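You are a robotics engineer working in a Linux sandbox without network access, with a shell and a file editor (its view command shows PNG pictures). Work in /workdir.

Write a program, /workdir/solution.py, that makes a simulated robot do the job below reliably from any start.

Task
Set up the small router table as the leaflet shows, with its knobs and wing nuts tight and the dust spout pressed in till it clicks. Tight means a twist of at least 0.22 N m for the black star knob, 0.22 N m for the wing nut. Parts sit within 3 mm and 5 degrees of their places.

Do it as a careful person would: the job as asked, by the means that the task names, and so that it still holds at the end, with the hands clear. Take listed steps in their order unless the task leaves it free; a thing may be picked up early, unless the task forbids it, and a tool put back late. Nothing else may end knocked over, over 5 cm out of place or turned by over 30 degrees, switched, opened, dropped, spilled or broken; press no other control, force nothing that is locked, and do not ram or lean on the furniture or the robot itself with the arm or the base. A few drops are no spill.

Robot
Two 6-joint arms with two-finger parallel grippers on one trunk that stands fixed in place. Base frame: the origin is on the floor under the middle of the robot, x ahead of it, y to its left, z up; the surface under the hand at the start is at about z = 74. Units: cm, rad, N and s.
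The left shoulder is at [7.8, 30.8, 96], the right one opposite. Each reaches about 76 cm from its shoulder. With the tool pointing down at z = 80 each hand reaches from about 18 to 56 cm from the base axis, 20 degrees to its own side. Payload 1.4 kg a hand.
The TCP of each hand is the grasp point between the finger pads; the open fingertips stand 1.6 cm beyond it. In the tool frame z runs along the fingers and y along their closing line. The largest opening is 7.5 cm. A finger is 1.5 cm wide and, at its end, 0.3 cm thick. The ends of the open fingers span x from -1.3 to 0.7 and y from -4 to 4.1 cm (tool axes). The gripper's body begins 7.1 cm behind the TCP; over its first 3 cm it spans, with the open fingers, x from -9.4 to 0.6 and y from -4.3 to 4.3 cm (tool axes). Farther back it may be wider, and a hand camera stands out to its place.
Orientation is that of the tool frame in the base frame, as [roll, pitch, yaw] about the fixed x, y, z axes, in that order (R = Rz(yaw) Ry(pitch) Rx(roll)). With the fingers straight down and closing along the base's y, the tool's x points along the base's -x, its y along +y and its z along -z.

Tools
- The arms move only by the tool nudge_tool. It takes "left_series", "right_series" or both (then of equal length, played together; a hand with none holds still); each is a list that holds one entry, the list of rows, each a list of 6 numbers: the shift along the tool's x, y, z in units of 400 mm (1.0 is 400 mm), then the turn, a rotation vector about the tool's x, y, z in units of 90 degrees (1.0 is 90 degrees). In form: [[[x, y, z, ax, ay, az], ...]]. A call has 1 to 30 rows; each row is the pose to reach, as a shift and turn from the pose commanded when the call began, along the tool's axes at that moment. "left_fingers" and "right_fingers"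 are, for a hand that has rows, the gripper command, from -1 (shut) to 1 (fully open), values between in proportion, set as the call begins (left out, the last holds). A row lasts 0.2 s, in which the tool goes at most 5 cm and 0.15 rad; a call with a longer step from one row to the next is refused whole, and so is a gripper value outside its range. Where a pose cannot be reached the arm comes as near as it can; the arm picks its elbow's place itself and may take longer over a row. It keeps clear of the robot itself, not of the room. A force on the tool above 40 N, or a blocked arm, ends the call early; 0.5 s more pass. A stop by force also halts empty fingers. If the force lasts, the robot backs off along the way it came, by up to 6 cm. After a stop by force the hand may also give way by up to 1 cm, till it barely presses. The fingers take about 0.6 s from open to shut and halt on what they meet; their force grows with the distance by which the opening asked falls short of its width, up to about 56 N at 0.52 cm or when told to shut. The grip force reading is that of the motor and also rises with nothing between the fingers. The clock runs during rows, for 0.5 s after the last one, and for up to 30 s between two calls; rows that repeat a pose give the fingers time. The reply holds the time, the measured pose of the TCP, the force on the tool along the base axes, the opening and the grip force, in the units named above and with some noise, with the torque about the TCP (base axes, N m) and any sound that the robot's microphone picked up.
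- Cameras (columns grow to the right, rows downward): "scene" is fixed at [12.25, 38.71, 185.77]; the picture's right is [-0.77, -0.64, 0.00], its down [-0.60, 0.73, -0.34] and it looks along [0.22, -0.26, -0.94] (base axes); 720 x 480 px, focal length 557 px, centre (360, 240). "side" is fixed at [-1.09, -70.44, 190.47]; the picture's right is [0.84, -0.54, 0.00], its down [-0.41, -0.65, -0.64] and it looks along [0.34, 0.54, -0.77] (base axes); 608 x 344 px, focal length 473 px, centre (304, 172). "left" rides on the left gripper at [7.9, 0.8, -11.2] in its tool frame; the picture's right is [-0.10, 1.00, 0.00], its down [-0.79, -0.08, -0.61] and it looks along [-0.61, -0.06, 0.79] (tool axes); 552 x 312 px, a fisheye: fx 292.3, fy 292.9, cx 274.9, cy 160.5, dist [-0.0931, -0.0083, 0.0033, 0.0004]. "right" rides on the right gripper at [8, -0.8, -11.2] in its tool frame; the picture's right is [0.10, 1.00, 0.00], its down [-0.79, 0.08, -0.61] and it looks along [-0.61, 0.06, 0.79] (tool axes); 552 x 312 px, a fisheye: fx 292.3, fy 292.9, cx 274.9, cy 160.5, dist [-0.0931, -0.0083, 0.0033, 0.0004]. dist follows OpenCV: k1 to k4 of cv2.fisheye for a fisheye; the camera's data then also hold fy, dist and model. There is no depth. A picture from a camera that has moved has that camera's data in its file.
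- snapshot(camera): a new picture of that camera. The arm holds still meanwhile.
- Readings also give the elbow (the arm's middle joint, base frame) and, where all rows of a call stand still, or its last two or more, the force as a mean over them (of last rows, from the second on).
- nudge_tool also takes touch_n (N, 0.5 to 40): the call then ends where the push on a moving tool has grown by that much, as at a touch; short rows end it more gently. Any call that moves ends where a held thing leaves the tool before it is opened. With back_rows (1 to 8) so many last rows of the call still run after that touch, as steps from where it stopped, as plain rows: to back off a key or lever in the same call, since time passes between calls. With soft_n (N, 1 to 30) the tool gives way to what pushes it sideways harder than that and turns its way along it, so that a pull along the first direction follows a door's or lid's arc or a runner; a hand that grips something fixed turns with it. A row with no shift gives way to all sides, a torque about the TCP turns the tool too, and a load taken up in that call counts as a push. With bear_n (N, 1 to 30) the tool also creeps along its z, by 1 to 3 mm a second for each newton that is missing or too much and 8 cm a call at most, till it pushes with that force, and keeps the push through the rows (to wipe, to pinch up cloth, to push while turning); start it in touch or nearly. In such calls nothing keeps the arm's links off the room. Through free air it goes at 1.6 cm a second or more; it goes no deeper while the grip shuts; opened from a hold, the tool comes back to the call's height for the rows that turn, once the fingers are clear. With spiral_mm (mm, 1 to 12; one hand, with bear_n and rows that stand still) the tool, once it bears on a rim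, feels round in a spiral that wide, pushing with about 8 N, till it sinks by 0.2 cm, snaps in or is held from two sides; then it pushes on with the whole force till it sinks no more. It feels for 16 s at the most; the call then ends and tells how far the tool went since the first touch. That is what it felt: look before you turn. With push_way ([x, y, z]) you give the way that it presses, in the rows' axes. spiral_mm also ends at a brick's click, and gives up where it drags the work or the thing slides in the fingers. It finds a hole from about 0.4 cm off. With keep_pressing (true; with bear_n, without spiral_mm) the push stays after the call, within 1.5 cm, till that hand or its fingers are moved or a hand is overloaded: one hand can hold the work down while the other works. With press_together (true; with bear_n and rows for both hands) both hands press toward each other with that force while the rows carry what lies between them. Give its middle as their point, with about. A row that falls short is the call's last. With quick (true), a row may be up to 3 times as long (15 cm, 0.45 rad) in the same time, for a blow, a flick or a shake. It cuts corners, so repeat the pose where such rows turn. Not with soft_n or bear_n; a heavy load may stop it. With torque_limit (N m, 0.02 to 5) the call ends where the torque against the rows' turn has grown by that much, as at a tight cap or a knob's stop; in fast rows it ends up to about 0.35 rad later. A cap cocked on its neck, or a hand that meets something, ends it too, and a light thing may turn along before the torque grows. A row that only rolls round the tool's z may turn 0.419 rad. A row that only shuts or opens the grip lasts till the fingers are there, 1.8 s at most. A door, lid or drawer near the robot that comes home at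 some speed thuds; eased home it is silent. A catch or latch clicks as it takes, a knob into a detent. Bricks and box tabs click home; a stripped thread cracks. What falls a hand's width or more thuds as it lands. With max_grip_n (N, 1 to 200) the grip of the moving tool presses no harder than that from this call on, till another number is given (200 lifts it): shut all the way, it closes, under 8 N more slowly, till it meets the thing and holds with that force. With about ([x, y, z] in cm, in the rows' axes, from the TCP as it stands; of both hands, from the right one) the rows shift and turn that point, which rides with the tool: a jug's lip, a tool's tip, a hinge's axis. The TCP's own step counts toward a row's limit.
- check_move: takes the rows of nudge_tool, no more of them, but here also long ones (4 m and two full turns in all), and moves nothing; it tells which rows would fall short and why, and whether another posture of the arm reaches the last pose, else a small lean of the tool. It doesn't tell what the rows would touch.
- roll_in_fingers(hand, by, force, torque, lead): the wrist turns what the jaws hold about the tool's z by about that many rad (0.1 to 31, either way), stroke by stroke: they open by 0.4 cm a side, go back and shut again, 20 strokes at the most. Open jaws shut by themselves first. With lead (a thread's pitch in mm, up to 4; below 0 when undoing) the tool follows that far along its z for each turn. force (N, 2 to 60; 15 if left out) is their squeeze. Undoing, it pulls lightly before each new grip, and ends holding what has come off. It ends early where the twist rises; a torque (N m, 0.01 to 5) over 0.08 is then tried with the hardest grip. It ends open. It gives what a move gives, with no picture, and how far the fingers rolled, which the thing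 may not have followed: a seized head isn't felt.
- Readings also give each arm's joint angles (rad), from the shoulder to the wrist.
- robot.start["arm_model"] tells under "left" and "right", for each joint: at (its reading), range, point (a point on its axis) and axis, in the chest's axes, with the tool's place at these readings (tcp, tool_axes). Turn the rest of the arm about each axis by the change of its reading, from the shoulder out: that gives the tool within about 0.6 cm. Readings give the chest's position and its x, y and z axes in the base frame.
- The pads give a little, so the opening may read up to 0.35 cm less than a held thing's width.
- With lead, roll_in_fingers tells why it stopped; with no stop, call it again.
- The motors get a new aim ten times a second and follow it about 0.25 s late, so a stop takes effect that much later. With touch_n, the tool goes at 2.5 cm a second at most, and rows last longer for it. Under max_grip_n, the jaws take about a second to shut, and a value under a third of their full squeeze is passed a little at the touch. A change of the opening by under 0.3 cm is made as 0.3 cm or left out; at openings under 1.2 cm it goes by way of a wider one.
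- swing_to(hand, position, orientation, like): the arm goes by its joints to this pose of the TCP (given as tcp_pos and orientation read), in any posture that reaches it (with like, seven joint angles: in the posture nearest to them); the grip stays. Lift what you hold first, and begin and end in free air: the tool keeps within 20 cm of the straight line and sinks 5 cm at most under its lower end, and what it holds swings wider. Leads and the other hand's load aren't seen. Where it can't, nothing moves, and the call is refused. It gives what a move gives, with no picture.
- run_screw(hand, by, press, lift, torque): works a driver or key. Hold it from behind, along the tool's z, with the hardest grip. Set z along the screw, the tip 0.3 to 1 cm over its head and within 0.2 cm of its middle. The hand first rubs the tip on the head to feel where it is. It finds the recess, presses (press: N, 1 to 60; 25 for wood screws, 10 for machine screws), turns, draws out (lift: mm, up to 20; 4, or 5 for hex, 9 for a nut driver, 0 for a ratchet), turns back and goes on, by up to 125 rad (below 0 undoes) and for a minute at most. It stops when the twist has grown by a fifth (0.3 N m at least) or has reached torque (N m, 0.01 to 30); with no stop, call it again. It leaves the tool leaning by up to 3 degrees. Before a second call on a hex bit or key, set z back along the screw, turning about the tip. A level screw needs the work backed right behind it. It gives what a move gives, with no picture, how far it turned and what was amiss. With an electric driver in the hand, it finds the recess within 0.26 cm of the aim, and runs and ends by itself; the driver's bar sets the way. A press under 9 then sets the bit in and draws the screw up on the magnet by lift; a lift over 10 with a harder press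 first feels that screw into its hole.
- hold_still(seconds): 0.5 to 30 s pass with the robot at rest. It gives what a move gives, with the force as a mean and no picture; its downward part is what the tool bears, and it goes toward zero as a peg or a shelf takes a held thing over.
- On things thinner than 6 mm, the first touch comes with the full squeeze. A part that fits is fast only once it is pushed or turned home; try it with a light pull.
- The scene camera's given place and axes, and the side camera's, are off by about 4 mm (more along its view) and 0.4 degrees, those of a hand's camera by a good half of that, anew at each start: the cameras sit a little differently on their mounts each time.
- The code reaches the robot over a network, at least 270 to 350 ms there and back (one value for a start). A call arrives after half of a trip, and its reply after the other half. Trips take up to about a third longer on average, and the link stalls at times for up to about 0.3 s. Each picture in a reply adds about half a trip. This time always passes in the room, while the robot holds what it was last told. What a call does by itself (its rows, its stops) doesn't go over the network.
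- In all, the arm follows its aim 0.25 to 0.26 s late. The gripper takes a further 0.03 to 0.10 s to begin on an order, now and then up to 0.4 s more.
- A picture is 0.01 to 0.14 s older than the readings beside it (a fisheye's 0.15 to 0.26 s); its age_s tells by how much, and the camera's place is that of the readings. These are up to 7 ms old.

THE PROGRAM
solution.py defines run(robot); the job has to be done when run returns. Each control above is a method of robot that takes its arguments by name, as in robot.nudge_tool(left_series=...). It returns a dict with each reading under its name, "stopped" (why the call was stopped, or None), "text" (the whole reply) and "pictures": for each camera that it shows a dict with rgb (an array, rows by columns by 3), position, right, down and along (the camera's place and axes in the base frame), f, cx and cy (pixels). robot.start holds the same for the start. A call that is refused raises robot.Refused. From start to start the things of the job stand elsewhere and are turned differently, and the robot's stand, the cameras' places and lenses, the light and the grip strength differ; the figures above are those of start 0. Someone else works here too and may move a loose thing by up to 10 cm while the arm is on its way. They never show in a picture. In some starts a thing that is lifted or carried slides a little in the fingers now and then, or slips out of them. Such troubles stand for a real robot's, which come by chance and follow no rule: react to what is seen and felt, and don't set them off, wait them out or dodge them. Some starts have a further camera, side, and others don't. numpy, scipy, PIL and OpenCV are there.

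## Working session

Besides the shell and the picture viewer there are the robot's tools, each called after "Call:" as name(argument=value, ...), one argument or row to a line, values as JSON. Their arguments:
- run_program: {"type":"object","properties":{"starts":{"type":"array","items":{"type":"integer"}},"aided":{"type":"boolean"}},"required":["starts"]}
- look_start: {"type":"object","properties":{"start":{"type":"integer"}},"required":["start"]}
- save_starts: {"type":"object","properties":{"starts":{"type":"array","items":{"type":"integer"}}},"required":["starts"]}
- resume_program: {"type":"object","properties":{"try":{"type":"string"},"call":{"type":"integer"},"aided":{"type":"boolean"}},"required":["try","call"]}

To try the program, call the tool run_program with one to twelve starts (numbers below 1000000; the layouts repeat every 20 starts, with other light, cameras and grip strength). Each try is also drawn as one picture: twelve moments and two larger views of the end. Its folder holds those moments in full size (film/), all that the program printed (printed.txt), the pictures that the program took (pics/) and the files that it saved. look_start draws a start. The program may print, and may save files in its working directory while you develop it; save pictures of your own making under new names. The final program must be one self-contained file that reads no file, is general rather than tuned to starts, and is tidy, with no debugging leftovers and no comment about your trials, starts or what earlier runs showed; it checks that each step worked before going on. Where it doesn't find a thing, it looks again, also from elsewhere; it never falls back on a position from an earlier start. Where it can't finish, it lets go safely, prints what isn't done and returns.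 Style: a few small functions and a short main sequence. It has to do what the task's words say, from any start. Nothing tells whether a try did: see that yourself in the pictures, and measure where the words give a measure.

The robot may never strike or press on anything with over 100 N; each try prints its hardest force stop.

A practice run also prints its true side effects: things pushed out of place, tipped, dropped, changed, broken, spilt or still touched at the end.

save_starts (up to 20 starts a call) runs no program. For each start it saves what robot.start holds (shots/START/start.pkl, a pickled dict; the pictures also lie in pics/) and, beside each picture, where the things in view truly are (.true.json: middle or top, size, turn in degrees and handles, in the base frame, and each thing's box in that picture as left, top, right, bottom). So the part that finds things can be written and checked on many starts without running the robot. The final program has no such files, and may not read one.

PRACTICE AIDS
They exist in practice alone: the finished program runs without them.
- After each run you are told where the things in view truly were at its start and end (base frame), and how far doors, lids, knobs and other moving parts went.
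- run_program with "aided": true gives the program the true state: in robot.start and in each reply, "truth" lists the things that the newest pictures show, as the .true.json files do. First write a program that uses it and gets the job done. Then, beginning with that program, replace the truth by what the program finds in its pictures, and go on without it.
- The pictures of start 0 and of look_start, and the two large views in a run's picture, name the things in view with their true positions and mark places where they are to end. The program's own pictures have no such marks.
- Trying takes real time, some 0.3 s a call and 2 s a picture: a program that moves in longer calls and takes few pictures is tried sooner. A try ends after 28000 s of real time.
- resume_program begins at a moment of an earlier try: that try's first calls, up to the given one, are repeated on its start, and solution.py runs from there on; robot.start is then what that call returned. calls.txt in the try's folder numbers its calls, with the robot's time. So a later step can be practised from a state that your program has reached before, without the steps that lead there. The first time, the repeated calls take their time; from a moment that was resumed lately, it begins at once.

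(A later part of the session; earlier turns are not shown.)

```bash
cd /workdir && cat src/k_job.py; cat dev_head.py main.py e4.py order.py ed.py
```

```text
# ---------------------------------------------------------------- fitting the parts

PECKS = np.vstack([np.zeros((3, 2)), ring(.07, n=4), ring(.13, n=8), ring(.2, n=10)]) * [1.3, .9]  # along the hand's x and y


def hover(shop, arm, place, height):
    """Brings the held part so high above its place. Gives the pose of that place, as the hand's camera has it."""
    for _ in range(2):
        view = arm.look()
        table = sight_table(shop, arm, view)
        sight_held(arm, view)
        if table is None:
            raise Trouble('the table is not where it was')
        arm.line(shift(z=height) @ table @ place @ inv(arm.held.T), 1)
    return table @ place


def height_over(arm, seat):
    return (arm.hand() @ arm.held.T)[2, 3] - seat[2, 3]


def touched(arm, rise):
    """Corrects the held part's distance from the camera, as a touch shows it to be so much higher."""
    part, hand = arm.held, arm.hand()
    ray = part.body.middle(hand @ part.T) - arm.camera()[:3, 3]
    part.T, part.gripped = (inv(hand) @ slid(hand @ T, ray, .8 * np.clip(rise, -.3, .3)) for T in (part.T, part.gripped))


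def start_on(shop, arm, place):
    """Sets the held part on its studs, its thread or its holes, feeling about if need be. Gives the seat that it found."""
    part, top = arm.held, arm.held.kind.travel
    travel(shop, arm, shift(z=top + 1.3) @ shop.table.T @ place @ inv(part.T))
    for n, aside in enumerate(PECKS):
        if n % 5 == 0:
            arm.line(shift(z=top + .6) @ shop.table.T @ place @ inv(part.T), 1)
            middle = hover(shop, arm, place, top + .5)
        seat = shift(*arm.hand()[:2, :2] @ aside) @ middle
        arm.line(shift(z=top + .2) @ seat @ inv(part.T), 1)
        arm.press(shift(z=top - .6) @ seat @ inv(part.T), speed=.3)
        log('peck', part.name, n, between(seat, arm.hand() @ part.T) * [10, 10, 10, 1e3, 1e3, 1e3], rd(arm), tru(shop, part.name, place, True), (arm.friction * 1e3).round().ravel())  #dev
        if part.name not in THREADS and height_over(arm, seat) < top - .35:
            return seat
        touched(arm, top - height_over(arm, seat))
        if part.name in THREADS and thread_takes(arm, seat):
            return seat
    raise Trouble(f'the {part.name} does not go in')


def twist(arm, seat, G, start, end):
    """Turns the hand clockwise about a thread's axis; start and end are (angle, height)."""
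    angles, heights = np.linspace(start, end, int(abs(end[0] - start[0]) / .12) + 2)[1:].T
    arm.follow(arm.solve(seat @ shift(z=heights) @ turn(Z, -angles) @ G))


def thread_takes(arm, seat):
    """Gives the held part a short turn and a light pull. Tells whether it holds."""
    height = arm.held.kind.travel - .4
    twist(arm, seat, inv(arm.held.T), (0, height), (min(.8, 1.9 - arm.q[5]), height))
    arm.relax()
    return arm.holds()


def screw_down(arm, seat):
    """Turns the held part clockwise, half a turn at a time, till it is tight."""
    part, width = arm.held, arm.width
    G, lead = inv(part.T), THREADS[part.name] / (2 * pi)
    seat = seat @ turn(Z, between(seat, arm.hand() @ part.T)[5])
    angle, height, tight = 0, part.kind.travel - lead * part.turned, False
    arm.press(seat @ shift(z=height) @ G)
    while not tight:
        if height < -.25 or abs(arm.width - width) > .5:
            raise Trouble(f'the {part.name} does not get tight')
        if arm.q[5] > 1.4:
            arm.relax()
            arm.grip(width + 1.6)
            twist(arm, seat, G, (angle, height), (angle - pi, height))
            arm.grip(0)
            angle -= pi
        step = min(1.6 - arm.q[5], max(height / lead - 6, .3))
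        part.turned += step
        twist(arm, seat, G, (angle, height), (angle + step, height - lead * step))
        angle, height = angle + step, height - lead * step
        tight = arm.reply[arm.name + '_moment'][2] > .36
        log('screw', round(angle, 2), round(height * 10, 2), between(seat @ shift(z=height) @ turn(Z, -angle), arm.hand() @ part.T) * [10, 10, 10, 1e3, 1e3, 1e3], rd(arm))  #dev
    arm.relax()


def press_home(arm, seat):
    """Presses the held part down, harder and harder, till it sits."""
    for force in (0, 4, 8):
        arm.press(shift(z=-.05) @ seat @ inv(arm.held.T), -force * Z)
        log('press', force, between(seat, arm.hand() @ arm.held.T) * [10, 10, 10, 1e3, 1e3, 1e3], rd(arm))  #dev
        if height_over(arm, seat) < .15:
            return arm.relax()
    raise Trouble(f'the {arm.held.name} does not go home')


def snap_in(arm, seat):
    """Presses the held spout down till it clicks. Before each series of pushes the fingers let it straighten."""
    arm.press(seat @ inv(arm.held.T), -3 * Z)
    for _ in range(4):
        arm.relax()
        arm.grip(arm.width + 1)
        arm.grip(0)
        hand = arm.hand()
        for force in (10, 18, 22, 26, 30):
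            if not arm.held.clicked:
                arm.press(hand, -force * Z)
                log('press', force, between(hand, arm.hand()) * [10, 10, 10, 1e3, 1e3, 1e3], rd(arm), arm.reply.get('heard'))  #dev
        arm.press(hand)
        if arm.held.clicked:
            return
    raise Trouble('the spout does not click')


def sits(shop, arm, part, place):
    """Tells whether the hand's camera shows the part in its place."""
    view, part.T = arm.look(), shop.table.T @ place
    table = sight_table(shop, arm, view)
    if table is None:
        return False
    seen, share, _ = locate(view, part.body, table @ place, within(.2, .2, .15, .02, .02, .1), ASTRAY, shop.cover(part))
    log('check', part.name, round(share, 2), between(table @ place, seen) * [10, 10, 10, 57, 57, 57], tru(shop, part.name, place))  #dev
    shot('check', view, part, seen)  #dev
    return share > .3 and norm(between(table @ place, seen)[:3]) < .35


def check(shop, arm, part, place):
    """Sees whether the part sits in its place, if need be from elsewhere."""
    for _ in range(3):
        if sits(shop, arm, part, place):
            return
        arm.spurned.append(arm.q)
        travel(shop, arm, viewpoint(shop, arm, at(part.T, part.body.edges[::7, :3]), 18), 7.5)
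    raise Trouble(f'the {part.name} does not sit in its place')


def take_over(shop, arm, part, place):
    """Grips a part that was left on its way home. Gives its seat."""
    choice = grasps(part)
    costs = grasp_costs(arm, part, part.T[None], shop.others(part), choice, .1)[0, 0]
    spin, g = np.unravel_index(costs.argmin(), costs.shape)
    seize(shop, arm, part, part.kind.spins[spin] @ choice[0][g], choice[1][g])
    seat = level(arm.hand() @ part.T, shop.table.T @ place)
    return shift(*(shop.table.T @ place)[:3, 3] - seat[:3, 3]) @ seat


def fit(shop):
    """Does the next step, and makes the part one with the table."""
    (name, place), arm = shop.steps[0], shop.arms[0]
    begun = [part for part in shop.named(name) if part.fast]
    if not begun:
        bring_table(shop)
        place = inv(shop.table.T) @ carry(shop, seek(shop, name), shop.table.T @ place)
        freeze(shop, ('held', place))  #dev
    seat = take_over(shop, arm, begun[0], place) if begun else start_on(shop, arm, place)
    part = arm.held
    dict(knob=screw_down, nut=screw_down, spout=snap_in).get(name, press_home)(arm, seat)
    release(shop, arm)
    if name in THREADS:
        place = place @ turn(Z, between(shop.table.T @ place, part.T)[5])
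    elif not part.clicked:
        check(shop, arm, part, place)
    log('DONE', name, tru(shop, name, place, True))  #dev
    shop.things.remove(part)
    shop.table.body = shop.table.body.joined(part.body, place, name == 'fence')


def set_aside(shop, arm):
    """Puts the held part down where there is room; one that does not come off the table stays there."""
    part = arm.held
    part.fast = arm.holds()
    if part.fast:
        return release(shop, arm)
    part.turned = 0
    arm.line(shift(z=3) @ arm.hand(), 1)
    poses = np.array([part.origin, *stages(shop, part, shop.things)])
    costs = grasp_costs(arm, part, poses, shop.things, (inv(part.T)[None], np.array([arm.width]), np.zeros(1)))[1, ..., 0]
    stage, spin = np.unravel_index(costs.argmin(), costs.shape)
    put(shop, arm, poses[stage] @ part.kind.spins[spin])


def let_go(shop, arm):
    """Empties the hand and draws it back."""
    arm.settle()
    with suppress(Trouble):
        if arm.held and arm.width > .6:
            set_aside(shop, arm)
    arm.held = None
    with suppress(Trouble):
        if gaps_to(shop.things, arm.hand()[:3, 3]) < 3 or arm.hand()[2, 3] < BENCH + 6:
            back_off(arm, arm.width + 1.5)
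    arm.settle()


def persist(shop, step):
    """Does a step; after any trouble it lets go, looks over the bench and tries again."""
    for arm in shop.arms:
        arm.spurned = []
    for attempt in range(6):
        try:
            if attempt:
                survey(shop)
            return step(shop)
        except Exception as error:
            log('TROUBLE', error if isinstance(error, Trouble) else traceback.format_exc())  #dev
            reason = str(error)
        for arm in shop.arms:
            arm.spurned.append(arm.q)
            let_go(shop, arm)
    raise Trouble(reason)


def get_ready(shop):
    for arm in shop.arms:
        arm.settle()
    survey(shop)
    for arm in shop.arms:
        calibrate(shop, arm)
    take_stock(shop, dict(STEPS))
    leftmost = max(at(thing.T, thing.body.edges[:, :3])[:, 1].max() for thing in shop.loose() + [shop.table])
    shop.things.append(Thing('stores', shift(0, leftmost + 5, BENCH)))


def run(robot):
    shop = Shop(robot)
    try:
        persist(shop, get_ready)
        while shop.steps:
            freeze(shop, len(STEPS) - len(shop.steps))  #dev
            persist(shop, fit)
            shop.steps.pop(0)
    except Trouble as trouble:
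        log('GAVE UP', trouble)  #dev
        print(f'Stopped, as {trouble}. Not done:', ', '.join(name for name, _ in shop.steps))
    for arm in shop.arms:
        with suppress(Trouble):
            park(shop, arm)
import pickle,traceback,base64,zlib,time
np.set_printoptions(precision=2,suppress=True,linewidth=200)
class Halt(BaseException): pass
class DEV: limit=3600; troubles=6; t0=time.time(); out=open('log.txt','w'); calls=0; pics=0; t=0; truth={}; rec=[]; shots=[]; states={}; view=None
def log(*a):
    print(f'[{DEV.calls} {DEV.t:.0f}]',*a,file=DEV.out,flush=True)
    DEV.troubles-={'TROUBLE':1,'sweep':.04}.get(a[0],0)
    if a[0] in('TROUBLE','sweep') and DEV.troubles<=0: raise Halt('troubles')
def record(a):
    r=a.reply; DEV.rec.append(dict(call=DEV.calls,h=a.name,q=a.q,aim=a.aim,f=r[a.name+'_wrist_force'],m=r[a.name+'_moment'],w=a.width,t=r['time_s']))
    extra={k:v for k,v in r.items() if k not in('text','truth','pictures','time_s','stops so far') and not k.startswith(('left_','right_','chest')) and 'allow a turn' not in k and v}
    if extra: log('EXTRA',extra)
HEIGHT=dict(fence=4.8,riser=1.2,featherboard=1.2,washer=.8,knob=2.6,block=3.6,spout=5.2,guard=3.6,nut=2.2)
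def things(tr):
    T={}
    for t in (tr['things'] if isinstance(tr,dict) else tr): T.setdefault(t['name'].split()[-1],[]).append(t)
    return T
def true_pose(kind,t):
    if kind=='table': return shift(*t['centre'][:2],TOP)@turn(Z,np.radians(t['yaw']))
    if kind=='leaflet': return shift(*t['centre'][:2],BENCH)@turn(Z,np.radians(t['yaw']))
    return shift(*t['centre'])@turn(Z,np.radians(t['yaw']))@turn(X if kind in('guard','nut') else Y,np.radians(t['tilt']))@shift(z=-HEIGHT[kind]/2)
def off(name,T):
    if name not in DEV.truth or name not in HEIGHT: return None
    c=at(T,[0,0,HEIGHT[name]/2]); t=min(DEV.truth[name],key=lambda t:norm(c-t['centre']))
    return f"{(c-t['centre'])*10} tilt {np.degrees(np.arccos(T[2,2].clip(-1,1))):.1f}/{t['tilt']} yaw {np.degrees(np.arctan2(T[1,0],T[0,0])):.1f}/{t['yaw']}"
def shot(tag,view,thing,T):
    DEV.shots.append(dict(tag=tag,call=DEV.calls,name=thing.name,T=T,cam=view.T,free=np.packbits(view.free),truth=DEV.truth,body=thing.body.__dict__ if thing.name=='table' else None))
class Proxy:
    Refused=Exception
    def __init__(s,r): s.r=r; s.start=r.start; s.Refused=r.Refused; DEV.truth=things(r.start.get('truth',[]))
    def __getattr__(s,k):
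        def f(**kw):
            if DEV.t>DEV.limit: raise Halt('time')
            DEV.calls+=1; r=getattr(s.r,k)(**kw); DEV.t=r.get('time_s',DEV.t)
            if k=='snapshot': DEV.truth=things(r.get('truth',[]))
            return r
        return f
def freeze(shop,extra=None):
    ar=[{k:v for k,v in a.__dict__.items() if k not in('robot','reply','held','field')}|dict(fld={k:v for k,v in a.field.__dict__.items() if k!='rgb'}) for a in shop.arms]
    th=lambda t:None if t is None else {k:(v.__dict__ if k=='body' else v) for k,v in t.__dict__.items() if k!='kind' and (k!='body' or t.name=='table')}
    DEV.states[DEV.calls]=pickle.dumps(dict(arms=ar,held=[th(a.held) for a in shop.arms],things=[th(t) for t in shop.things],rest={k:v for k,v in shop.__dict__.items() if k not in('robot','arms','things','table')},extra=extra)); log('STATE',extra if isinstance(extra,(int,str)) else extra and extra[0])
def thaw(robot,blob):
    S=pickle.loads(blob); shop=Shop.__new__(Shop); shop.robot=robot; shop.__dict__.update(S['rest'])
    def th(d):
        if d is None: return None
        t=Thing(d['name'],d['T']); t.__dict__.update({k:v for k,v in d.items() if k!='body'})
        if 'body' in d: t.body=Body(1); t.body.__dict__.update(d['body'])
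        return t
    shop.things=[th(d) for d in S['things']]; shop.table=[t for t in shop.things if t.name=='table'][0]; shop.arms=[]
    for d,h in zip(S['arms'],S['held']):
        a=Arm.__new__(Arm); a.__dict__.update(d); a.robot=robot; a.held=th(h); a.field=View.__new__(View); a.field.__dict__.update(d['fld']); shop.arms.append(a)
    return shop,S['extra']
def run(robot):
    t0=time.time()
    try: work(Proxy(robot))
    except Halt as e: log('HALT',e)
    except Exception: log(traceback.format_exc())
    finally: log('END real',round(time.time()-t0),'cpu',round(time.process_time())); pickle.dump(dict(rec=DEV.rec,shots=DEV.shots,states=DEV.states),open('log.pkl','wb'))
def rd(a): return f"F {a.reply[a.name+'_wrist_force']} M {a.reply[a.name+'_moment']} w {a.width} lag {((a.aim-a.q)*1e3).round()}"
def tru(shop,name,place,look=False):
    """true offset of the part from its place, table frame, mm"""
    if not DEV.truth: return ''
    if look: shop.robot.snapshot(camera='left')
    if 'table' not in DEV.truth or name not in DEV.truth: return 'unseen'
    T=true_pose('table',DEV.truth['table'][0]); T=min(T@turn(Z,[0,pi]),key=lambda T:norm(between(T,shop.table.T)[3:]))
    c=at(T@place,[0,0,HEIGHT[name]/2]); t=min(DEV.truth[name],key=lambda t:norm(c-t['centre']))
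    return f"TRUE {(t['centre']-c)*10} tilt {t['tilt']} yaw {(t['yaw']-np.degrees(np.arctan2((T@place)[1,0],(T@place)[0,0]))+180)%360-180:.1f}"
def resume(robot):
    shop,extra=thaw(robot,BLOB)
    for a in shop.arms: a.reply=robot.start
    return shop,extra
def work(robot):
    if BLOB is None: return final_run(robot)
    shop,extra=resume(robot)
    try:
        while shop.steps:
            freeze(shop, len(STEPS) - len(shop.steps))
            persist(shop, fit)
            shop.steps.pop(0)
    except Trouble as trouble: log('GAVE UP',trouble)
    for arm in shop.arms: park(shop,arm)
CENTRES={0:(46.2,12.2),1:(40.1,22.8),2:(35.3,16.8),3:(48.6,16.2),4:(51.5,16.6),5:(46.9,14.6),6:(50.3,14.7),7:(49.9,24.1),8:(46.4,17.2),9:(45.7,23.7),10:(49.6,27.5),11:(44.8,32.2),12:(42.3,28.5),13:(55,26.7),14:(48.9,28.2),15:(44.7,17.5),16:(45.5,22.3),17:(54.5,14.5),18:(39,23.4),19:(49.7,26)}
def work(robot):
    c=DEV.truth['table'][0]['centre'][:2]; st=min(CENTRES,key=lambda k:norm(np.subtract(CENTRES[k],c)))
    old=list(STEPS); new=[]
    for n in ORDER[st].split():
        k=[s[0] for s in old].index(n); new.append(old.pop(k))
    STEPS[:]=new+old; shop=Shop(robot)
    try:
        persist(shop,get_ready)
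        for _ in new:
            freeze(shop, len(STEPS) - len(shop.steps)); persist(shop, fit); shop.steps.pop(0)
    except Trouble as trouble: log('GAVE UP',trouble)
    for arm in shop.arms: park(shop,arm)
    robot.snapshot(camera='scene')
ORDER={3:'fence spout guard',18:'fence spout guard',0:'riser featherboard nut',7:'block riser featherboard nut',4:'fence guard block',1:'riser featherboard nut block',8:'riser featherboard block',10:'fence spout'}
DEV.limit=1000
CENTRES={0:(46.2,12.2),1:(40.1,22.8),2:(35.3,16.8),3:(48.6,16.2),4:(51.5,16.6),5:(46.9,14.6),6:(50.3,14.7),7:(49.9,24.1),8:(46.4,17.2),9:(45.7,23.7),10:(49.6,27.5),11:(44.8,32.2),12:(42.3,28.5),13:(55,26.7),14:(48.9,28.2),15:(44.7,17.5),16:(45.5,22.3),17:(54.5,14.5),18:(39,23.4),19:(49.7,26)}
def work(robot):
    c=DEV.truth['table'][0]['centre'][:2]; st=min(CENTRES,key=lambda k:norm(np.subtract(CENTRES[k],c)))
    old=list(STEPS); new=[]
    for n in ORDER[st].split():
        k=[s[0] for s in old].index(n); new.append(old.pop(k))
    STEPS[:]=new+old; shop=Shop(robot)
    try:
        persist(shop,get_ready)
        for _ in new:
            freeze(shop, len(STEPS) - len(shop.steps)); persist(shop, fit); shop.steps.pop(0)
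    except Trouble as trouble: log('GAVE UP',trouble)
    for arm in shop.arms: park(shop,arm)
    robot.snapshot(camera='scene')
def sub(f,*pairs):
    p=f'/workdir/src/{f}.py'; s=open(p).read()
    for a,b in zip(pairs[::2],pairs[1::2]):
        assert s.count(a)==1,(f,s.count(a),a)
        s=s.replace(a,b)
    open(p,'w').write(s)
def cut(f,a,b,new):
    p=f'/workdir/src/{f}.py'; s=open(p).read(); i=s.index(a); j=s.index(b,i+1) if b else len(s)
    open(p,'w').write(s[:i]+new+s[j:])
```

```bash
cd /workdir && cat src/g_find.py src/c_cam.py
```

```text
# ---------------------------------------------------------------- finding things

LYING, ASTRAY = within(.5, .5, .15, .02, .02, .07), within(.6, .6, .4, .1, .1, .12)  # how well a part's pose is known


def tints(view):
    """Each pixel's colour against the bench's, and where the bench shows."""
    logs = np.log(view.rgb + 8) @ np.array([[1, 0, 0], [-1, -1, 1], [0, 1, 0]], 'f4')
    green = view.free & (logs[..., 0] < -.08) & (logs[..., 1] < -.05)
    logs -= np.median(logs[green], 0) if green.any() else 0
    logs[logs[..., 2] < -1.35] = BLACK[:3]
    return logs, green


def plane(low, high, z, cell):
    return np.dstack(np.meshgrid(*(np.arange(a, b, cell) for a, b in zip(low, high)), z))


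def bench_outline(view):
    points = plane((10, -70), (90, 110), BENCH, .5)
    green = sample(tints(view)[1].astype('u1'), view.pixel(points), cv2.INTER_NEAREST)
    return cv2.convexHull(points[cv2.morphologyEx(green, cv2.MORPH_OPEN, np.ones((9, 9))) > 0][:, :2].astype('f4'))[:, 0]


def outline_match(window, eye, body, T, cell):
    """How well the body's outline, as seen from eye, fits a window on the plane through its middle. Gives score and pose."""
    middle, mask = body.middle(T), np.zeros((52, 52), 'u1')
    for patch in body.patches:
        rays = at(T, patch) - eye
        points = eye + rays * (middle[2] - eye[2]) / rays[:, 2:] - middle
        cv2.fillConvexPoly(mask, cv2.convexHull(((points[:, :2] / cell + 26) * 8).clip(-9e3, 9e3).astype('i4')), 1, cv2.LINE_8, 3)
    rim = cv2.dilate(mask, np.ones((7, 7))) - mask
    (fill, seen), (spill, around) = ([cv2.matchTemplate(layer, m.astype('f4'), cv2.TM_CCORR) / (m.sum() + 1) for layer in window]
                                     for m in (mask, rim))
    scores = fill / np.maximum(seen, .75) * (1 - spill / np.maximum(around, .75) - .5 * (.75 - around).clip(0))
    _, score, _, corner = cv2.minMaxLoc(scores)
    return score, shift(*(np.array(corner) - len(scores) // 2) * cell) @ T


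def rough_fits(view, body, window, ray, poses, cell):
    """The best of these poses for the blot at the end of a ray, and the best the other way round: scores, shares and poses."""
    eye, middles = view.T[:3, 3], body.middle(poses)
    poses = shift(*(eye + ray * (middles[:, 2:] - eye[2]) / ray[2] - middles).T) @ poses
    matches = [outline_match(window, eye, body, T, cell) for T in poses]
    best, reaches = np.argsort([-score for score, _ in matches])[:4], np.geomspace(max(3, 1.3 * cell * view.f[0] / norm(ray)), 1, 5)
    for half in {0, len(poses) // 2}:
        fits = [(score, *refine(view, body, T, LYING, reaches=reaches)[1::-1])
                for score, T in (matches[k] for k in (best + half) % len(poses)) if score > .25]
        yield from sorted(fits, key=merit)[-1:]


def merit(fit):
    return fit[0] * (.3 + .7 * fit[1])


def candidates(view, name, area):
    """Things of this kind that the view may show in an area of the bench: found by colour and outline, fitted by their edges."""
    body, kind, found = SHAPES[name], KINDS[name], []
    like = view.free / (1 + (((tints(view)[0] - kind.colour[:3]) / kind.colour[3:]) ** 2).sum(-1) ** 3)
    rests, cell = [body.resting(kind.lying(rest, pi / 18)) for rest in kind.rests], body.size() / 36
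    points = plane(area.min(0) - 39 * cell - 2, area.max(0) + 39 * cell + 2, body.middle(rests[0][0])[2], cell)
    layers = [sample(layer.astype('f4'), pixels) for pixels in [view.pixel(points)] for layer in (like, view.free)]
    soft = cv2.GaussianBlur(layers[0] * (inside(area, points) > -1.5), (0, 0), 7)
    for row, column in np.argwhere((soft == cv2.dilate(soft, np.ones((15, 15)))) & (soft > .1)):
        window = [layer[row - 38:row + 38, column - 38:column + 38] for layer in layers]
        window[0] = np.maximum(window[0], binary_fill_holes(window[0] > .5) * window[1])
        fits = [(score * (1 if rest < kind.usual else .8), share, T) for rest, poses in enumerate(rests)
                for score, share, T in rough_fits(view, body, window, points[row, column] - view.T[:3, 3], poses, cell)]
        for n, (score, _, T) in enumerate(sorted(fits, key=merit)[:-5:-1] if view.k else ()):  # it may lean on something
            if not n or score > .45 and max(fits, key=merit)[1] < .55:
                fits.append((score, *locate(view, body, T, LYING, ASTRAY)[1::-1]))
        found += [Thing(name, fit[2], merit(fit)) for fit in sorted(fits, key=merit)[-1:]]
        if fits: found[-1].dev = max(fits, key=merit)[:2]  #dev
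    return found


def covers(view, thing, other):
    eye = view.T[:3, 3]
    return thing.body.hides(at(inv(thing.T), eye), at(inv(thing.T), [eye + 2 * (other.middle() - eye)]), 0)[0]


def find(view, names, area):
    """The things of these names (one name for each) that the view shows."""
    found, names = [], list(names)
    for thing in sorted((c for name in set(names) for c in candidates(view, name, area)), key=lambda c: -c.score):
        rivals = [other for other in found if other.name != 'rack' or thing.score < .4]
        if thing.score > .25 and thing.name in names and not any(covers(view, thing, o) or covers(view, o, thing) for o in rivals):
            names.remove(thing.name)
            found.append(thing)
    return found


# ---------------------------------------------------------------- pictures

class View:
    """A picture, its lens and the camera's pose T (right, down, along)."""

    def __init__(self, picture):
        axes = np.array([picture['right'], picture['down'], picture['along']]).T
        self.T = pose(picture['position'], Rotation.from_matrix(axes))
        self.f = np.array([picture['f'], picture.get('fy', picture['f'])])
        self.c, self.k = np.array([picture['cx'], picture['cy']]), list(picture.get('dist', []))
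        self.rgb = cv2.GaussianBlur(picture['rgb'].astype('f4'), (0, 0), .7)
        v, u = np.indices(self.rgb.shape[:2])
        self.free = (np.hypot(u - self.c[0], v - self.c[1]) < .92 * self.f[0]) | (not self.k)

    def bend(self, a):
        return a * np.polyval([*self.k[::-1], 1], a * a)

    def pixel(self, points):
        v = (points - self.T[:3, 3]) @ self.T[:3, :3]
        r = norm(v[..., :2], axis=-1, keepdims=True) + 1e-9
        a = np.arctan2(r, v[..., 2:]).clip(0, 1.5)
        return v[..., :2] / r * (self.bend(a) if self.k else np.tan(a)) * self.f + self.c

    def shows(self, points):
        return sample(self.free.astype('u1'), self.pixel(points), cv2.INTER_NEAREST) > 0

    def blank(self, body, T, margin=1):
        """Leaves a body's picture out of the view."""
        mask = np.zeros(self.free.shape, 'u1')
        for corners in body.corners:
            outline = at(T, np.linspace(corners[:, None], corners, 5).reshape(-1, 3))
            outline = outline[(outline - self.T[:3, 3]) @ self.T[:3, 2] > 1]
            if len(outline):
                cv2.fillConvexPoly(mask, cv2.convexHull(self.pixel(outline).astype('i4')), 1)
        self.free = self.free & (cv2.dilate(mask, np.ones((2 * margin + 1,) * 2)) == 0)

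    @cached_property
    def distances(self):
        """For each of eight directions, how far each pixel is from an edge across that direction."""
        roots = cv2.GaussianBlur(np.sqrt(self.rgb + 8), (0, 0), .7) * 100
        right, down = (cv2.Sobel(roots, -1, *way).astype('i2') for way in ((1, 0), (0, 1)))
        edges, strongest = cv2.Canny(right, down, 50, 90, L2gradient=True) > 0, np.hypot(right, down).argmax(2)[..., None]
        angle = np.arctan2(*(np.take_along_axis(slope, strongest, 2)[..., 0] for slope in (down, right)))
        edges = edges & self.free & (abs(np.sin(angle - np.arange(8)[:, None, None] * pi / 8)) < .35)
        return np.array([cv2.distanceTransform(1 - layer.astype('u1'), cv2.DIST_L2, 3) for layer in edges])

    def edges(self, body, T, others):
        """The body's edges that can be seen here, past the other (body, pose) pairs."""
        eye, E = at(inv(T), self.T[:3, 3]), body.edges
        sight = unit(eye - E[:, :3])
        low, high = np.sort([(E[:, 6:9] * sight).sum(1), (E[:, 9:12] * sight).sum(1)], 0)
        E = E[np.where(E[:, 12], (low < 0) & (high > 0), (high > .12) & ((low < 0) | (low > .12)))]
        E = E[self.shows(at(T, E[:, :3])) & ~body.hides(eye, E[:, :3], .04 + body.bevel)]
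        for other, U in others:
            E = E[~other.hides(at(inv(U), self.T[:3, 3]), at(inv(U) @ T, E[:, :3]), -.12)]
        return E

    def across(self, E, T):
        """The edges' places, their pixels and the directions across them in the picture."""
        points = at(T, E[:, :3])
        uv = self.pixel(points)
        along = self.pixel(points + .01 * E[:, 3:6] @ T[:3, :3].T) - uv
        return points, uv, unit(along[:, ::-1] * [1, -1])


def sample(image, uv, how=cv2.INTER_LINEAR):
    flat = uv.reshape(-1, 2).astype('f4')
    padded = np.resize(flat, (len(flat) // 999 + 1, 999, 2))
    out = cv2.remap(image, padded, None, how).reshape(-1, *image.shape[2:])
    return out[:len(flat)].reshape(uv.shape[:-1] + image.shape[2:])


def edge_offsets(view, uv, across, reach):
    """How many pixels across each predicted edge the nearest real one lies, and how clear that is."""
    t = np.arange(-round(5 * reach) - 3, round(5 * reach) + 4) / 2
    line = sample(view.rgb, uv[:, None] + t[:, None] * across[:, None])
    slope = norm(line[:, 2:] - line[:, :-2], axis=2)
    a, b, c, t = slope[:, :-2], slope[:, 1:-1], slope[:, 2:], t[2:-2]
    peak = np.arange(len(uv)), (np.sqrt(b) * (b >= a) * (b > c) * np.exp(-.5 * (t / reach) ** 2)).argmax(1)
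    a, b, c = a[peak], b[peak], c[peak]
    fraction = ((a - c) / np.minimum(a - 2 * b + c, -1e-6)).clip(-1, 1) / 4
    faint = np.minimum(5 + .08 * line.mean((1, 2)), 12)
    return t[peak[1]] + fraction, (b / faint - .35).clip(0, 1) * (b >= a) * (b > c)


def refine(view, body, T, trust, others=(), prior=None, reaches=(4, 3, 2, 1.5, 1, 1)):
    """Fits the body's edges to the picture; they may seem swollen by a blur. Gives the pose, the share of edges met
    and the fit's information."""
    prior, known = T if prior is None else prior, block_diag(trust, 1 / .03 ** 2)
    for reach in reaches:
        E = view.edges(body, T, others)
        if len(E) < 8:
            return T, 0, trust
        points, uv, across = view.across(E, T)
        offset, clear = edge_offsets(view, uv, across, reach)
        A = np.stack([((view.pixel(points + .01 * e) - uv) * across).sum(1) / .01 for e in (X, Y, Z)], 1)
        outward = (points - body.middle(T)) / body.size() * 2
        A, step = np.c_[A, np.cross(points - T[:3, 3], A), (A * outward).sum(1)], np.zeros(7)
        for _ in range(4):
            weighted = A.T * clear / (1 + (2 * (offset - A @ step) / reach) ** 2) ** 2 * min(1, 60 / len(E))
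            step = np.linalg.solve(weighted @ A + known, weighted @ offset - known @ np.r_[between(prior, T), 0])
        T = moved(T, step[:6])
    return T, (clear * (abs(offset - A @ step) < .8)).mean(), inv(inv(weighted @ A + known)[:6, :6])


def within(*spread):
    """The information of a pose that is known to within these shifts and turns."""
    return np.diag(1 / np.square(spread))


def guesses(view, body, T, trust, others):
    """Poses near T at which the body's edges lie close to edges in the picture, each the best of a random search."""
    rng, E = np.random.default_rng(0), view.edges(body, T, others)
    E, spread = E[::len(E) // 150 + 1], np.linalg.cholesky(inv(trust))
    points, uv, across = view.across(E, T)
    ways = np.round(np.arctan2(*across.T[::-1]) * 8 / pi).astype(int) % 8
    while True:
        best = np.zeros((1, 6))
        for scale, kept in zip((1, .5, .3, .18, .1, .06), (30, 20, 10, 5, 3, 1)):
            draws = np.vstack([best, rng.choice(best, 600) + scale * rng.normal(size=(600, 6))])
            steps = draws @ spread.T
            pixels = view.pixel(at(shift(*(T[:3, 3] + steps[:, :3]).T) @ turn(steps[:, 3:]), points - T[:3, 3]))
            reach = 1 + scale * np.median(norm(pixels - uv, axis=2)) / norm(draws, axis=1).mean()
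            u, v = np.moveaxis(pixels.round().clip(0, np.array(view.free.shape[::-1]) - 1).astype(int), 2, 0)
            scores = (1 / (1 + (view.distances[ways, v, u] / reach) ** 2)).mean(1) - .003 * (draws ** 2).sum(1)
            best = draws[scores.argsort()[-kept:]]
        yield moved(T, spread @ best[0])


def locate(view, body, T, trust, loosely, others=(), prior=None):
    """Fits the body's edges from T on; where few are met, it is sought farther off, with looser trust."""
    fits, search = [refine(view, body, T, trust, others, prior)], guesses(view, body, T, loosely, others)
    while len(fits) < 5 and 0 < fits[0][1] and fits[-1][1] < .8:
        fits.append(refine(view, body, next(search), loosely, others, T, (3, 2, 1.5, 1, 1)))
    return max(fits, key=lambda fit: fit[1] + .1 * (fit is fits[0]))
```

```bash
cd /workdir && cat src/b_body.py | sed -n 1,150p
```

```text
# ---------------------------------------------------------------- shapes

class Body:
    """A shape: its edges (place, tangent, the normals of both faces, rounded or not), the patches that bear
    its colour, and its convex solids, by their planes and by their corners."""

    def __init__(self, step, bevel=0):
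        self.step, self.bevel, self.edges, self.patches, self.solids, self.corners = step, bevel, np.zeros((0, 13)), [], [], []

    def edge(self, a, b, n1, n2, T, rounded=False):
        n = max(1, round(norm(b - a) / self.step))
        places = at(T, a + (b - a) * ((np.arange(n) + .5) / n)[:, None] - self.bevel * (n1 + n2) * (n1 @ n2 < .5))
        rest = np.r_[(np.array([unit(b - a), n1, n2]) @ T[:3, :3].T).ravel(), rounded]
        self.edges = np.vstack([self.edges, np.c_[places, np.tile(rest, (n, 1))]])

    def solid(self, points):
        self.solids.append(np.unique(ConvexHull(points).equations.round(5), axis=0))
        self.corners.append(np.array(points, float))
        return self

    def prism(self, outline, z0, z1, T=np.eye(4)):
        A = np.c_[outline, np.zeros(len(outline))]
        B = np.roll(A, -1, 0)
        normals = unit(np.cross(B - A, Z))
        for a, b, n, before in zip(A, B, normals, np.roll(normals, 1, 0)):
            self.edge(a + Z * z1, b + Z * z1, Z, n, T)
            self.edge(a + Z * z0, b + Z * z0, -Z, n, T)
            self.edge(a + Z * z0, a + Z * z1, n, before, T, n @ before > .8)
        self.patches.append(at(T, np.vstack([A + Z * z0, A + Z * z1])))
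        return self.solid(self.patches[-1])

    def mark(self, outline, z, T=np.eye(4)):
        A = np.c_[outline, np.full(len(outline), z)]
        for a, b in zip(A, np.roll(A, -1, 0)):
            self.edge(a, b, Z, Z, T)
        self.patches.append(at(T, A))
        return self

    def joined(self, other, T, edges):
        """This shape together with another one at pose T, with or without its edges."""
        both, E = Body(self.step), other.edges[:None if edges else 0]
        turned = (E[:, 3:12].reshape(-1, 3) @ T[:3, :3].T).reshape(-1, 9)
        both.edges = np.vstack([self.edges, np.c_[at(T, E[:, :3]), turned, E[:, 12]]])
        both.patches, both.solids = self.patches, self.solids + [planes @ inv(T) for planes in other.solids]
        both.corners = self.corners + [at(T, corners) for corners in other.corners]
        return both

    def resting(self, T, ground=BENCH):
        """The pose T, raised or lowered onto the ground."""
        return shift(z=ground - self.floor(T)) @ T

    def floor(self, T):
        return at(T, np.vstack(self.corners))[..., 2].min(-1)

    def middle(self, T):
        points = np.vstack(self.patches)
        return T[..., :3, :3] @ (points.min(0) + points.max(0)) / 2 + T[..., :3, 3]

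    def size(self):
        return norm(np.ptp(np.vstack(self.patches), axis=0))

    def gaps(self, points, radii):
        """How far these balls are from the shape, up to 4 cm."""
        gaps = np.full(len(points), 4.)
        for planes, corners in zip(self.solids, self.corners):
            near = np.flatnonzero(norm(points - corners.mean(0), axis=1) < norm(np.ptp(corners, axis=0)) / 2 + radii + 4)
            gaps[near] = np.minimum(gaps[near], (points[near] @ planes[:, :3].T + planes[:, 3]).max(1) - radii[near])
        return gaps

    def hides(self, eye, points, slack):
        """Which points lie in or behind the shape, shrunk by slack, as seen from eye."""
        hidden = np.zeros(len(points), bool)
        for planes in self.solids:
            rate = (points - eye) @ planes[:, :3].T + 1e-9
            t = -(planes[:, :3] @ eye + planes[:, 3] + slack) / rate
            hidden |= np.where(rate < 0, t, 0).max(1) < np.where(rate > 0, t, 1).min(1).clip(None, 1)
        return hidden


def table_shape():
    body = Body(.5).mark(oblong(-16, 16, -11, 11), 0).mark(ring(2.57, 0, .4, 40), 0).mark(ring(1.25, 0, .4), 0)
    body.solid([(x, y, z) for x in (-16, 16) for y in (-11, 11) for z in (-8.2, 0)])
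    for side in (-1, 1):
        body.mark(ring(.38, -12.5, -3.2 + 1.4 * side, 12), 0)
        body.prism(ring(.4, 11 * side, 7.15, 12), 0, 2.7).prism(ring(.27, 3.5 * side, -7.68, 12), 0, 3)
    return body


def fence_shape():
    body = Body(.5).prism(oblong(-15, 15, -3.3, 4.7), 0, 1.2).prism(oblong(-15, 15, -4.7, -3.3), 0, 4.8)
    body.prism(oblong(-3, 3, -3.3, 2.7), 1.2, 3.6).mark(ring(1.48, 0, -.1), 3.6)
    for side in (-1, 1):
        body.mark(ring(.4, 11 * side, 1.9, 12), 1.2).mark(ring(.28, 2.5 * side, -4, 12), 4.8)
    return body


def board_shape(outline, y):
    return Body(.4, .03).prism(np.array(outline), 0, 1.2).mark(ring(.34, -3.5, y, 12), 1.2).mark(ring(.34, 3.5, y, 12), 1.2)


def knob_shape():
    body = Body(.3).prism(ring(1, n=36) * (1.95 - .18 * np.cos(np.arange(36) * pi / 3))[:, None], 1.32, 2.34)
    body.solids[0][:, 3] += .2  # the hull would hide the hollows between the lobes
    return body.prism(ring(.97), 0, 1.32)


def nut_shape():
    wing = np.array([[.6, .2], [1.25, .53], [1.8, 1.4], [1.8, 1.9], [1.33, 2.17], [.6, 1]])
    body = Body(.2).prism(ring(.62, n=12), 0, .95)
    return body.prism(wing, -.08, .08, turn(X, pi / 2)).prism(wing, -.08, .08, turn(Z, pi) @ turn(X, pi / 2))


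def guard_shape():
    shield = np.vstack([[[3.5, .6], [-3.5, .6]], ring(1.3, -2.2, -.7, 16)[8:13], np.roll(ring(1.3, 2.2, -.7, 16), -1, 0)[11:]])
    body = Body(.3, .02).prism(oblong(-3.5, 3.5, .6, 2), 1.2, 3.6).prism(shield, 1.25, 1.5)
    return body.prism(ring(.24, -2.5, 1.3, 12), 0, 1.2).prism(ring(.24, 2.5, 1.3, 12), 0, 1.2)


def block_shape():
    body = Body(.3, .03).prism(oblong(-1.4, 1.4, -2.4, 2.4), 1.2, 3.6)
    return body.prism(ring(.32, 0, -1.4, 12), 0, 1.2).prism(ring(.32, 0, 1.4, 12), 0, 1.2)


def spout_shape():
    body = Body(.3).prism(ring(1.45), 0, 1.2).prism(ring(2), 1.2, 1.6).prism(ring(1.7), 1.6, 5.2)
    return body.mark(ring(1.5), 5.2).mark(ring(1.25), 0, turn(X, pi))


def leaflet_shape():
    body = Body(1).mark(oblong(-21, 21, 0, 30.6), 0, shift(0, -9.6, 9) @ turn(X, pi / 3))
    for *ends, foot in ((-22.3, 22.3, 7.5), (-22.3, -21, 0), (21, 22.3, 0)):
        body.solid([(x, y, z) for x in ends for y, z in ((-9.6, foot), (10, foot), (5.7, 35.5), (-9.6, 9))])
    return body


SHAPES = dict(
    leaflet=leaflet_shape(),
    trunk=Body(9).prism(oblong(-20, 17.5, -45, 45), 78, 87).prism(ring(8, 6, 30, 8), 87, 99).prism(ring(8, 6, -30, 8), 87, 99),
    stud=Body(.5).prism(ring(.3), 0, 1.3), stores=Body(9).prism(oblong(10, 90, 0, 30), 0, 14),
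    rack=Body(.5).prism(oblong(-8.4, 8.4, -3.4, 3.4), 0, 1.2),
    table=table_shape(), fence=fence_shape(), knob=knob_shape(), nut=nut_shape(), guard=guard_shape(), block=block_shape(),
    riser=board_shape(oblong(-5.5, 5.5, -1.8, 1.8), 0),
    featherboard=board_shape([[-5.5, -2.8], [5.5, -2.8], [5.5, .4], [4.2, 2.8], [-5.2, 2.8], [-4, .4], [-5.5, .4]], -1.2),
    washer=Body(.3, .025).prism(ring(1.2, n=28), 0, .8).mark(ring(.44, n=12), .8),
    spout=spout_shape())
```

```bash
cd /workdir && cat build.py dry.py t27.py lib.py | cut -c1-260
```

```text
"""build.py main.py [run_dir call]  -> dev solution.py"""
import sys,glob,pickle,base64,zlib,json
src=''.join(open(f).read() for f in sorted(glob.glob('src/*.py')))
out=src.replace('def run(robot)','def final_run(robot)')+'\n'+open('dev_head.py').read()
blob=None;call=0
if len(sys.argv)>2:
    call=int(sys.argv[3]); blob=base64.b64encode(zlib.compress(pickle.load(open(f'runs/{sys.argv[2]}/log.pkl','rb'))['states'][call]))
out+=f'\nBLOB={blob!r}\nBLOB=BLOB and zlib.decompress(base64.b64decode(BLOB)); DEV.calls={call}\n'
out+=open(sys.argv[1]).read()
open('solution.py','w').write(out); compile(out,'solution.py','exec')
exec(open('lib.py').read())
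import types,time,traceback,os
VERB=os.environ.get('V')
def log(*a):
    if VERB and (a[0] in('plan','drag','haul') or VERB=='2'): print('  ',*a)
    if a[0]=='plan': EV.append(a[1][:4]+('!' if isinstance(a[2],str) else a[6][0]+f'{a[5]:.0f}'))
    if a[0]=='drag': EV.append('DRAG')
    if a[0]=='haul': EV.append(f'HAUL{a[2][:2].round()}y{a[8]:.0f}e{a[10]:.0f}{a[11] or ""}')
rd=off=tru=shot=freeze=lambda *a:None
def follow(s,path,push=0,opening=None):
    if np.isinf(strain(np.array(path))).any(): EV.append('LIMIT')
    s.q=s.aim=np.array(path[-1]); s.width=opening or s.width; s.reply={'left_moment':[0,0,1],'heard':'snap'}; return np.zeros(6)
Arm.follow=follow; Arm.look=lambda s:None; Arm.settle=lambda s:None
def grip(s,o): s.width=o or W[0]
Arm.grip=grip; W=[0]
_pick=pick
def pick(shop,arm,part,G,width): W[0]=width; _pick(shop,arm,part,G,width)
sight_part=sight_held=lambda *a:None
sight_table=lambda shop,*a:shop.table.T
def examine(shop,part):
    p=part.middle(); arm=shop.nearest(p); travel(shop,arm,viewpoint(shop,arm,p+1.2*(at(part.T,part.body.edges[::7,:3])-p),16+norm(np.ptp(part.body.edges[:,:3],axis=0))/3),7.5); e=arm.camera()[:3,3]-p; VIEWS.append(f'{np.degrees(np.arccos(unit(e)[2])):.0f}/{nor
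thread_takes=lambda *a:True
check=lambda *a:None; snap_in=lambda *a:None
CACHE=pickle.load(open('dry.pkl','rb')) if os.path.exists('dry.pkl') else {}
for st in map(int,sys.argv[1:]):
    S=pickle.load(open(f'shots/{st}/start.pkl','rb')); tr=all_truth(st); EV=[]; VIEWS=[]; t0=time.time()
    shop=Shop(types.SimpleNamespace(start=S))
    if st not in CACHE:
        v=View(S['pictures']['scene']); b=bench_outline(v); L=find(v,['leaflet'],b)[0]; v.blank(L.body,L.T); R=find(v,['rack'],b)
        CACHE[st]=b,L.T,R[0].T if R else None; pickle.dump(CACHE,open('dry.pkl','wb'))
    shop.bench,L,R=CACHE[st]
    shop.things+=[Thing(k,true_pose(k,t)) for k,ts in tr.items() for t in ts if k in HEIGHT or k=='table']+[Thing('leaflet',L)]+([Thing('rack',R)] if R is not None else [])
    shop.table=shop.named('table')[0]
    shop.things.append(Thing('stores',shift(0,5+max(at(t.T,t.body.edges[:,:3])[:,1].max() for t in shop.loose()),BENCH)))
    if os.environ.get('CACHE'): continue
    try:
        while shop.steps: fit(shop); shop.steps.pop(0)
    except Trouble as e: EV.append(f'TROUBLE {e}')
    print(st,*EV,*(VIEWS if VERB else []),f'{time.time()-t0:.0f}s',flush=True)
"""detector on the 'note' pictures of runs: t27.py hand|scene run.."""
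exec(open('bench.py').read())
mode=sys.argv[1]; tot=Counter()
for run in sys.argv[2:]:
    D,files=load_run(run)
    if not D['states']: continue
    for s in D['shots']:
        if s['tag']!='note' or s['call'] not in files: continue
        hand=files[s['call']].endswith(('left.png','right.png'))
        if hand!=(mode=='hand'): continue
        S=pickle.loads(D['states'][max([k for k in D['states'] if k<=s['call']] or [min(D['states'])])]); bench=S['rest']['bench']
        v=View(picture(files[s['call']])); v.T=s['cam']; v.free=np.unpackbits(s['free'])[:v.free.size].reshape(v.free.shape)>0
        for t in S['things']:
            if t['name'] in('table','leaflet'):
                b=SHAPES[t['name']]
                if 'body' in t: b=Body(1); b.__dict__.update(t['body'])
                v.blank(b,t['T'])
        tb=[t for t in S['things'] if t['name']=='table'][0]['T']; tr=s['truth']; t0=time.time()
        if hand:
            ray=unit(v.T[:3,:3]@[0,-.1,1]); c=v.T[:3,3]+ray*(BENCH-v.T[2,3])/ray[2]
            area=cv2.intersectConvexConvex(bench,ring(12,*c[:2]).astype('f4'))[1]
        else: area=cv2.intersectConvexConvex(bench,oblong(0,100,*(tb[1,3]+[-70,58])).astype('f4'))[1]
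        if area is None: continue
        F=find(v,['rack']+[n for n,_ in STEPS],area[:,0]); out=f"{run} {s['call']}: "
        for f in F:
            if f.name=='rack': continue
            c=at(f.T,[0,0,HEIGHT[f.name]/2]); ts=tr.get(f.name,[]); t=min(ts,key=lambda t:norm(c-t['centre']),default=None)
            if t is None or norm(c-t['centre'])>3: out+=f"FALSE-{f.name[:4]} {f.score:.2f} "; tot['false']+=1; continue
            ang=min(norm(between(true_pose(f.name,t)@sp,f.T)[3:]) for sp in f.kind.spins); tilt=abs(np.degrees(np.arccos(f.T[2,2].clip(-1,1)))-t['tilt'])
            bad=tilt>6 or (ang>.06 and f.name not in('washer','spout','nut','knob')); tot['bad' if bad else 'ok']+=1
            out+=f"{f.name[:4]} {f.dev[0]:.2f}/{f.dev[1]:.2f}"+(f' ANG{np.degrees(ang):.0f}T{tilt:.0f}' if bad else '')+' '
        for n,ts in tr.items():
            for t in ts:
                p=np.array(t['centre'])
                if n in HEIGHT and p[2]<78 and v.shows(p+np.c_[ring(2.5),np.zeros(20)]).all() and inside(area[:,0],p)>2 and not any(f.name==n and norm(at(f.T,[0,0,HEIGHT[n]/2])-p)<3 for f in F): out+=f" MISS-{n}"; tot['miss']+=1
        print(out,f'{time.time()-t0:.0f}s',flush=True)
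print(tot)
import pickle,json,glob,sys
for _f in sorted(glob.glob('/workdir/src/*.py')): exec(compile(open(_f).read(),_f,'exec'))
from plot import panel,grid
np.set_printoptions(precision=2,suppress=True,linewidth=170)
def things(tr):
    T={}
    for t in (tr['things'] if isinstance(tr,dict) else tr): T.setdefault(t['name'].split()[-1],[]).append(t)
    return T
def overlay(v,items,s=2,crop=None,gamma=1):
    im=cv2.resize((255*(v.rgb[:,:,::-1]/255)**gamma).astype('u1'),None,fx=s,fy=s,interpolation=cv2.INTER_CUBIC)
    m=cv2.resize(v.free.astype("u1"),None,fx=s,fy=s,interpolation=cv2.INTER_NEAREST)
    if crop is None: cv2.drawContours(im,cv2.findContours(m,cv2.RETR_LIST,cv2.CHAIN_APPROX_NONE)[0],-1,(0,200,255),1)
    for i,(b,T) in enumerate(items):
        E=v.edges(b,T,[x for k,x in enumerate(items) if k!=i])
        for u in v.pixel(at(T,E[:,:3])): cv2.circle(im,(int((u[0]+.5)*s*8),int((u[1]+.5)*s*8)),5,[(255,0,255),(255,255,0),(255,0,0),(0,0,255)][i%4],-1,cv2.LINE_AA,3)
    if crop is not None:
        c,r=crop; u=v.pixel(np.array(c,float)); im=cv2.getRectSubPix(im,(int(2*r*s),int(2*r*s)),(float(u[0]*s),float(u[1]*s)))
    return im
HEIGHT=dict(fence=4.8,riser=1.2,featherboard=1.2,washer=.8,knob=2.6,block=3.6,spout=5.2,guard=3.6,nut=2.2)
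def true_pose(kind,t):
    if kind=='table': return shift(*t['centre'][:2],TOP)@turn(Z,np.radians(t['yaw']))
    return shift(*t['centre'])@turn(Z,np.radians(t['yaw']))@turn(X if kind in('guard','nut') else Y,np.radians(t['tilt']))@shift(z=-HEIGHT[kind]/2)
def log(*a): print(*a)
def record(a): pass
def all_truth(st):
    T={}
    for f in glob.glob(f'/workdir/shots/{st}/pics/*.true.json'):
        for t in json.load(open(f))['things']: T[(t['name'],tuple(t['centre']))]=t
    return things(list(T.values()))
def load_run(run):
    """calibrated views of a dev run: {call: view}"""
    D=pickle.load(open(f'runs/{run}/log.pkl','rb'))
    snaps=[int(l.split()[0]) for l in open(f'runs/{run}/calls.txt') if 'snapshot' in l]
    files=sorted((f for f in glob.glob(f'runs/{run}/pics/*.png') if not f.split('/')[-1].startswith('000')),key=lambda f:int(f.split('/')[-1].split('_')[0]))
    return D,dict(zip(snaps[-len(files):],files))
def picture(f):
    return dict(json.load(open(f[:-4]+'.json')),rgb=cv2.imread(f)[:,:,::-1])
def hand_view(D,files,call):
    f=files[call]; h=f.split('_')[-1][:-4]; v=View(picture(f))
    S=pickle.loads(D['states'][max([k for k in D['states'] if k<=call] or [min(D['states'])])])
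    a=Arm.__new__(Arm); a.__dict__.update(S['arms'][h=='right'])
    r=[r for r in D['rec'] if r['h']==h and r['call']<call][-1]; a.q,a.aim,a.width=r['q'],r['aim'],r['w']
    v.T,v.free[-70:,150:-130]=a.camera(),False; v.blank(gripper(a.width),a.hand(),3)
    for s in D['shots']:
        if s['call']==call and s.get('cam') is not None: v.T=s['cam']
    v.arm=a
    return v
class _R: Refused=Exception
def shop_at(D,call):
    """the shop as frozen last before this call, with the arms as recorded at the call"""
    exec(open('dev_head.py').read().split('def thaw')[1].split('def run')[0].join(['def thaw','']),globals())
    shop,_=thaw(_R(),D['states'][max([k for k in D['states'] if k<=call] or [min(D['states'])])])
    for a in shop.arms:
        r=[r for r in D['rec'] if r['h']==a.name and r['call']<=call]
        if r: a.q,a.aim,a.width=r[-1]['q'],r[-1]['aim'],r[-1]['w']
    for s in D['shots']:
        if s['call']<=call and s['name']=='table' and s['T'] is not None: shop.table.T=level(s['T'],shop.table.T)
    return shop
```

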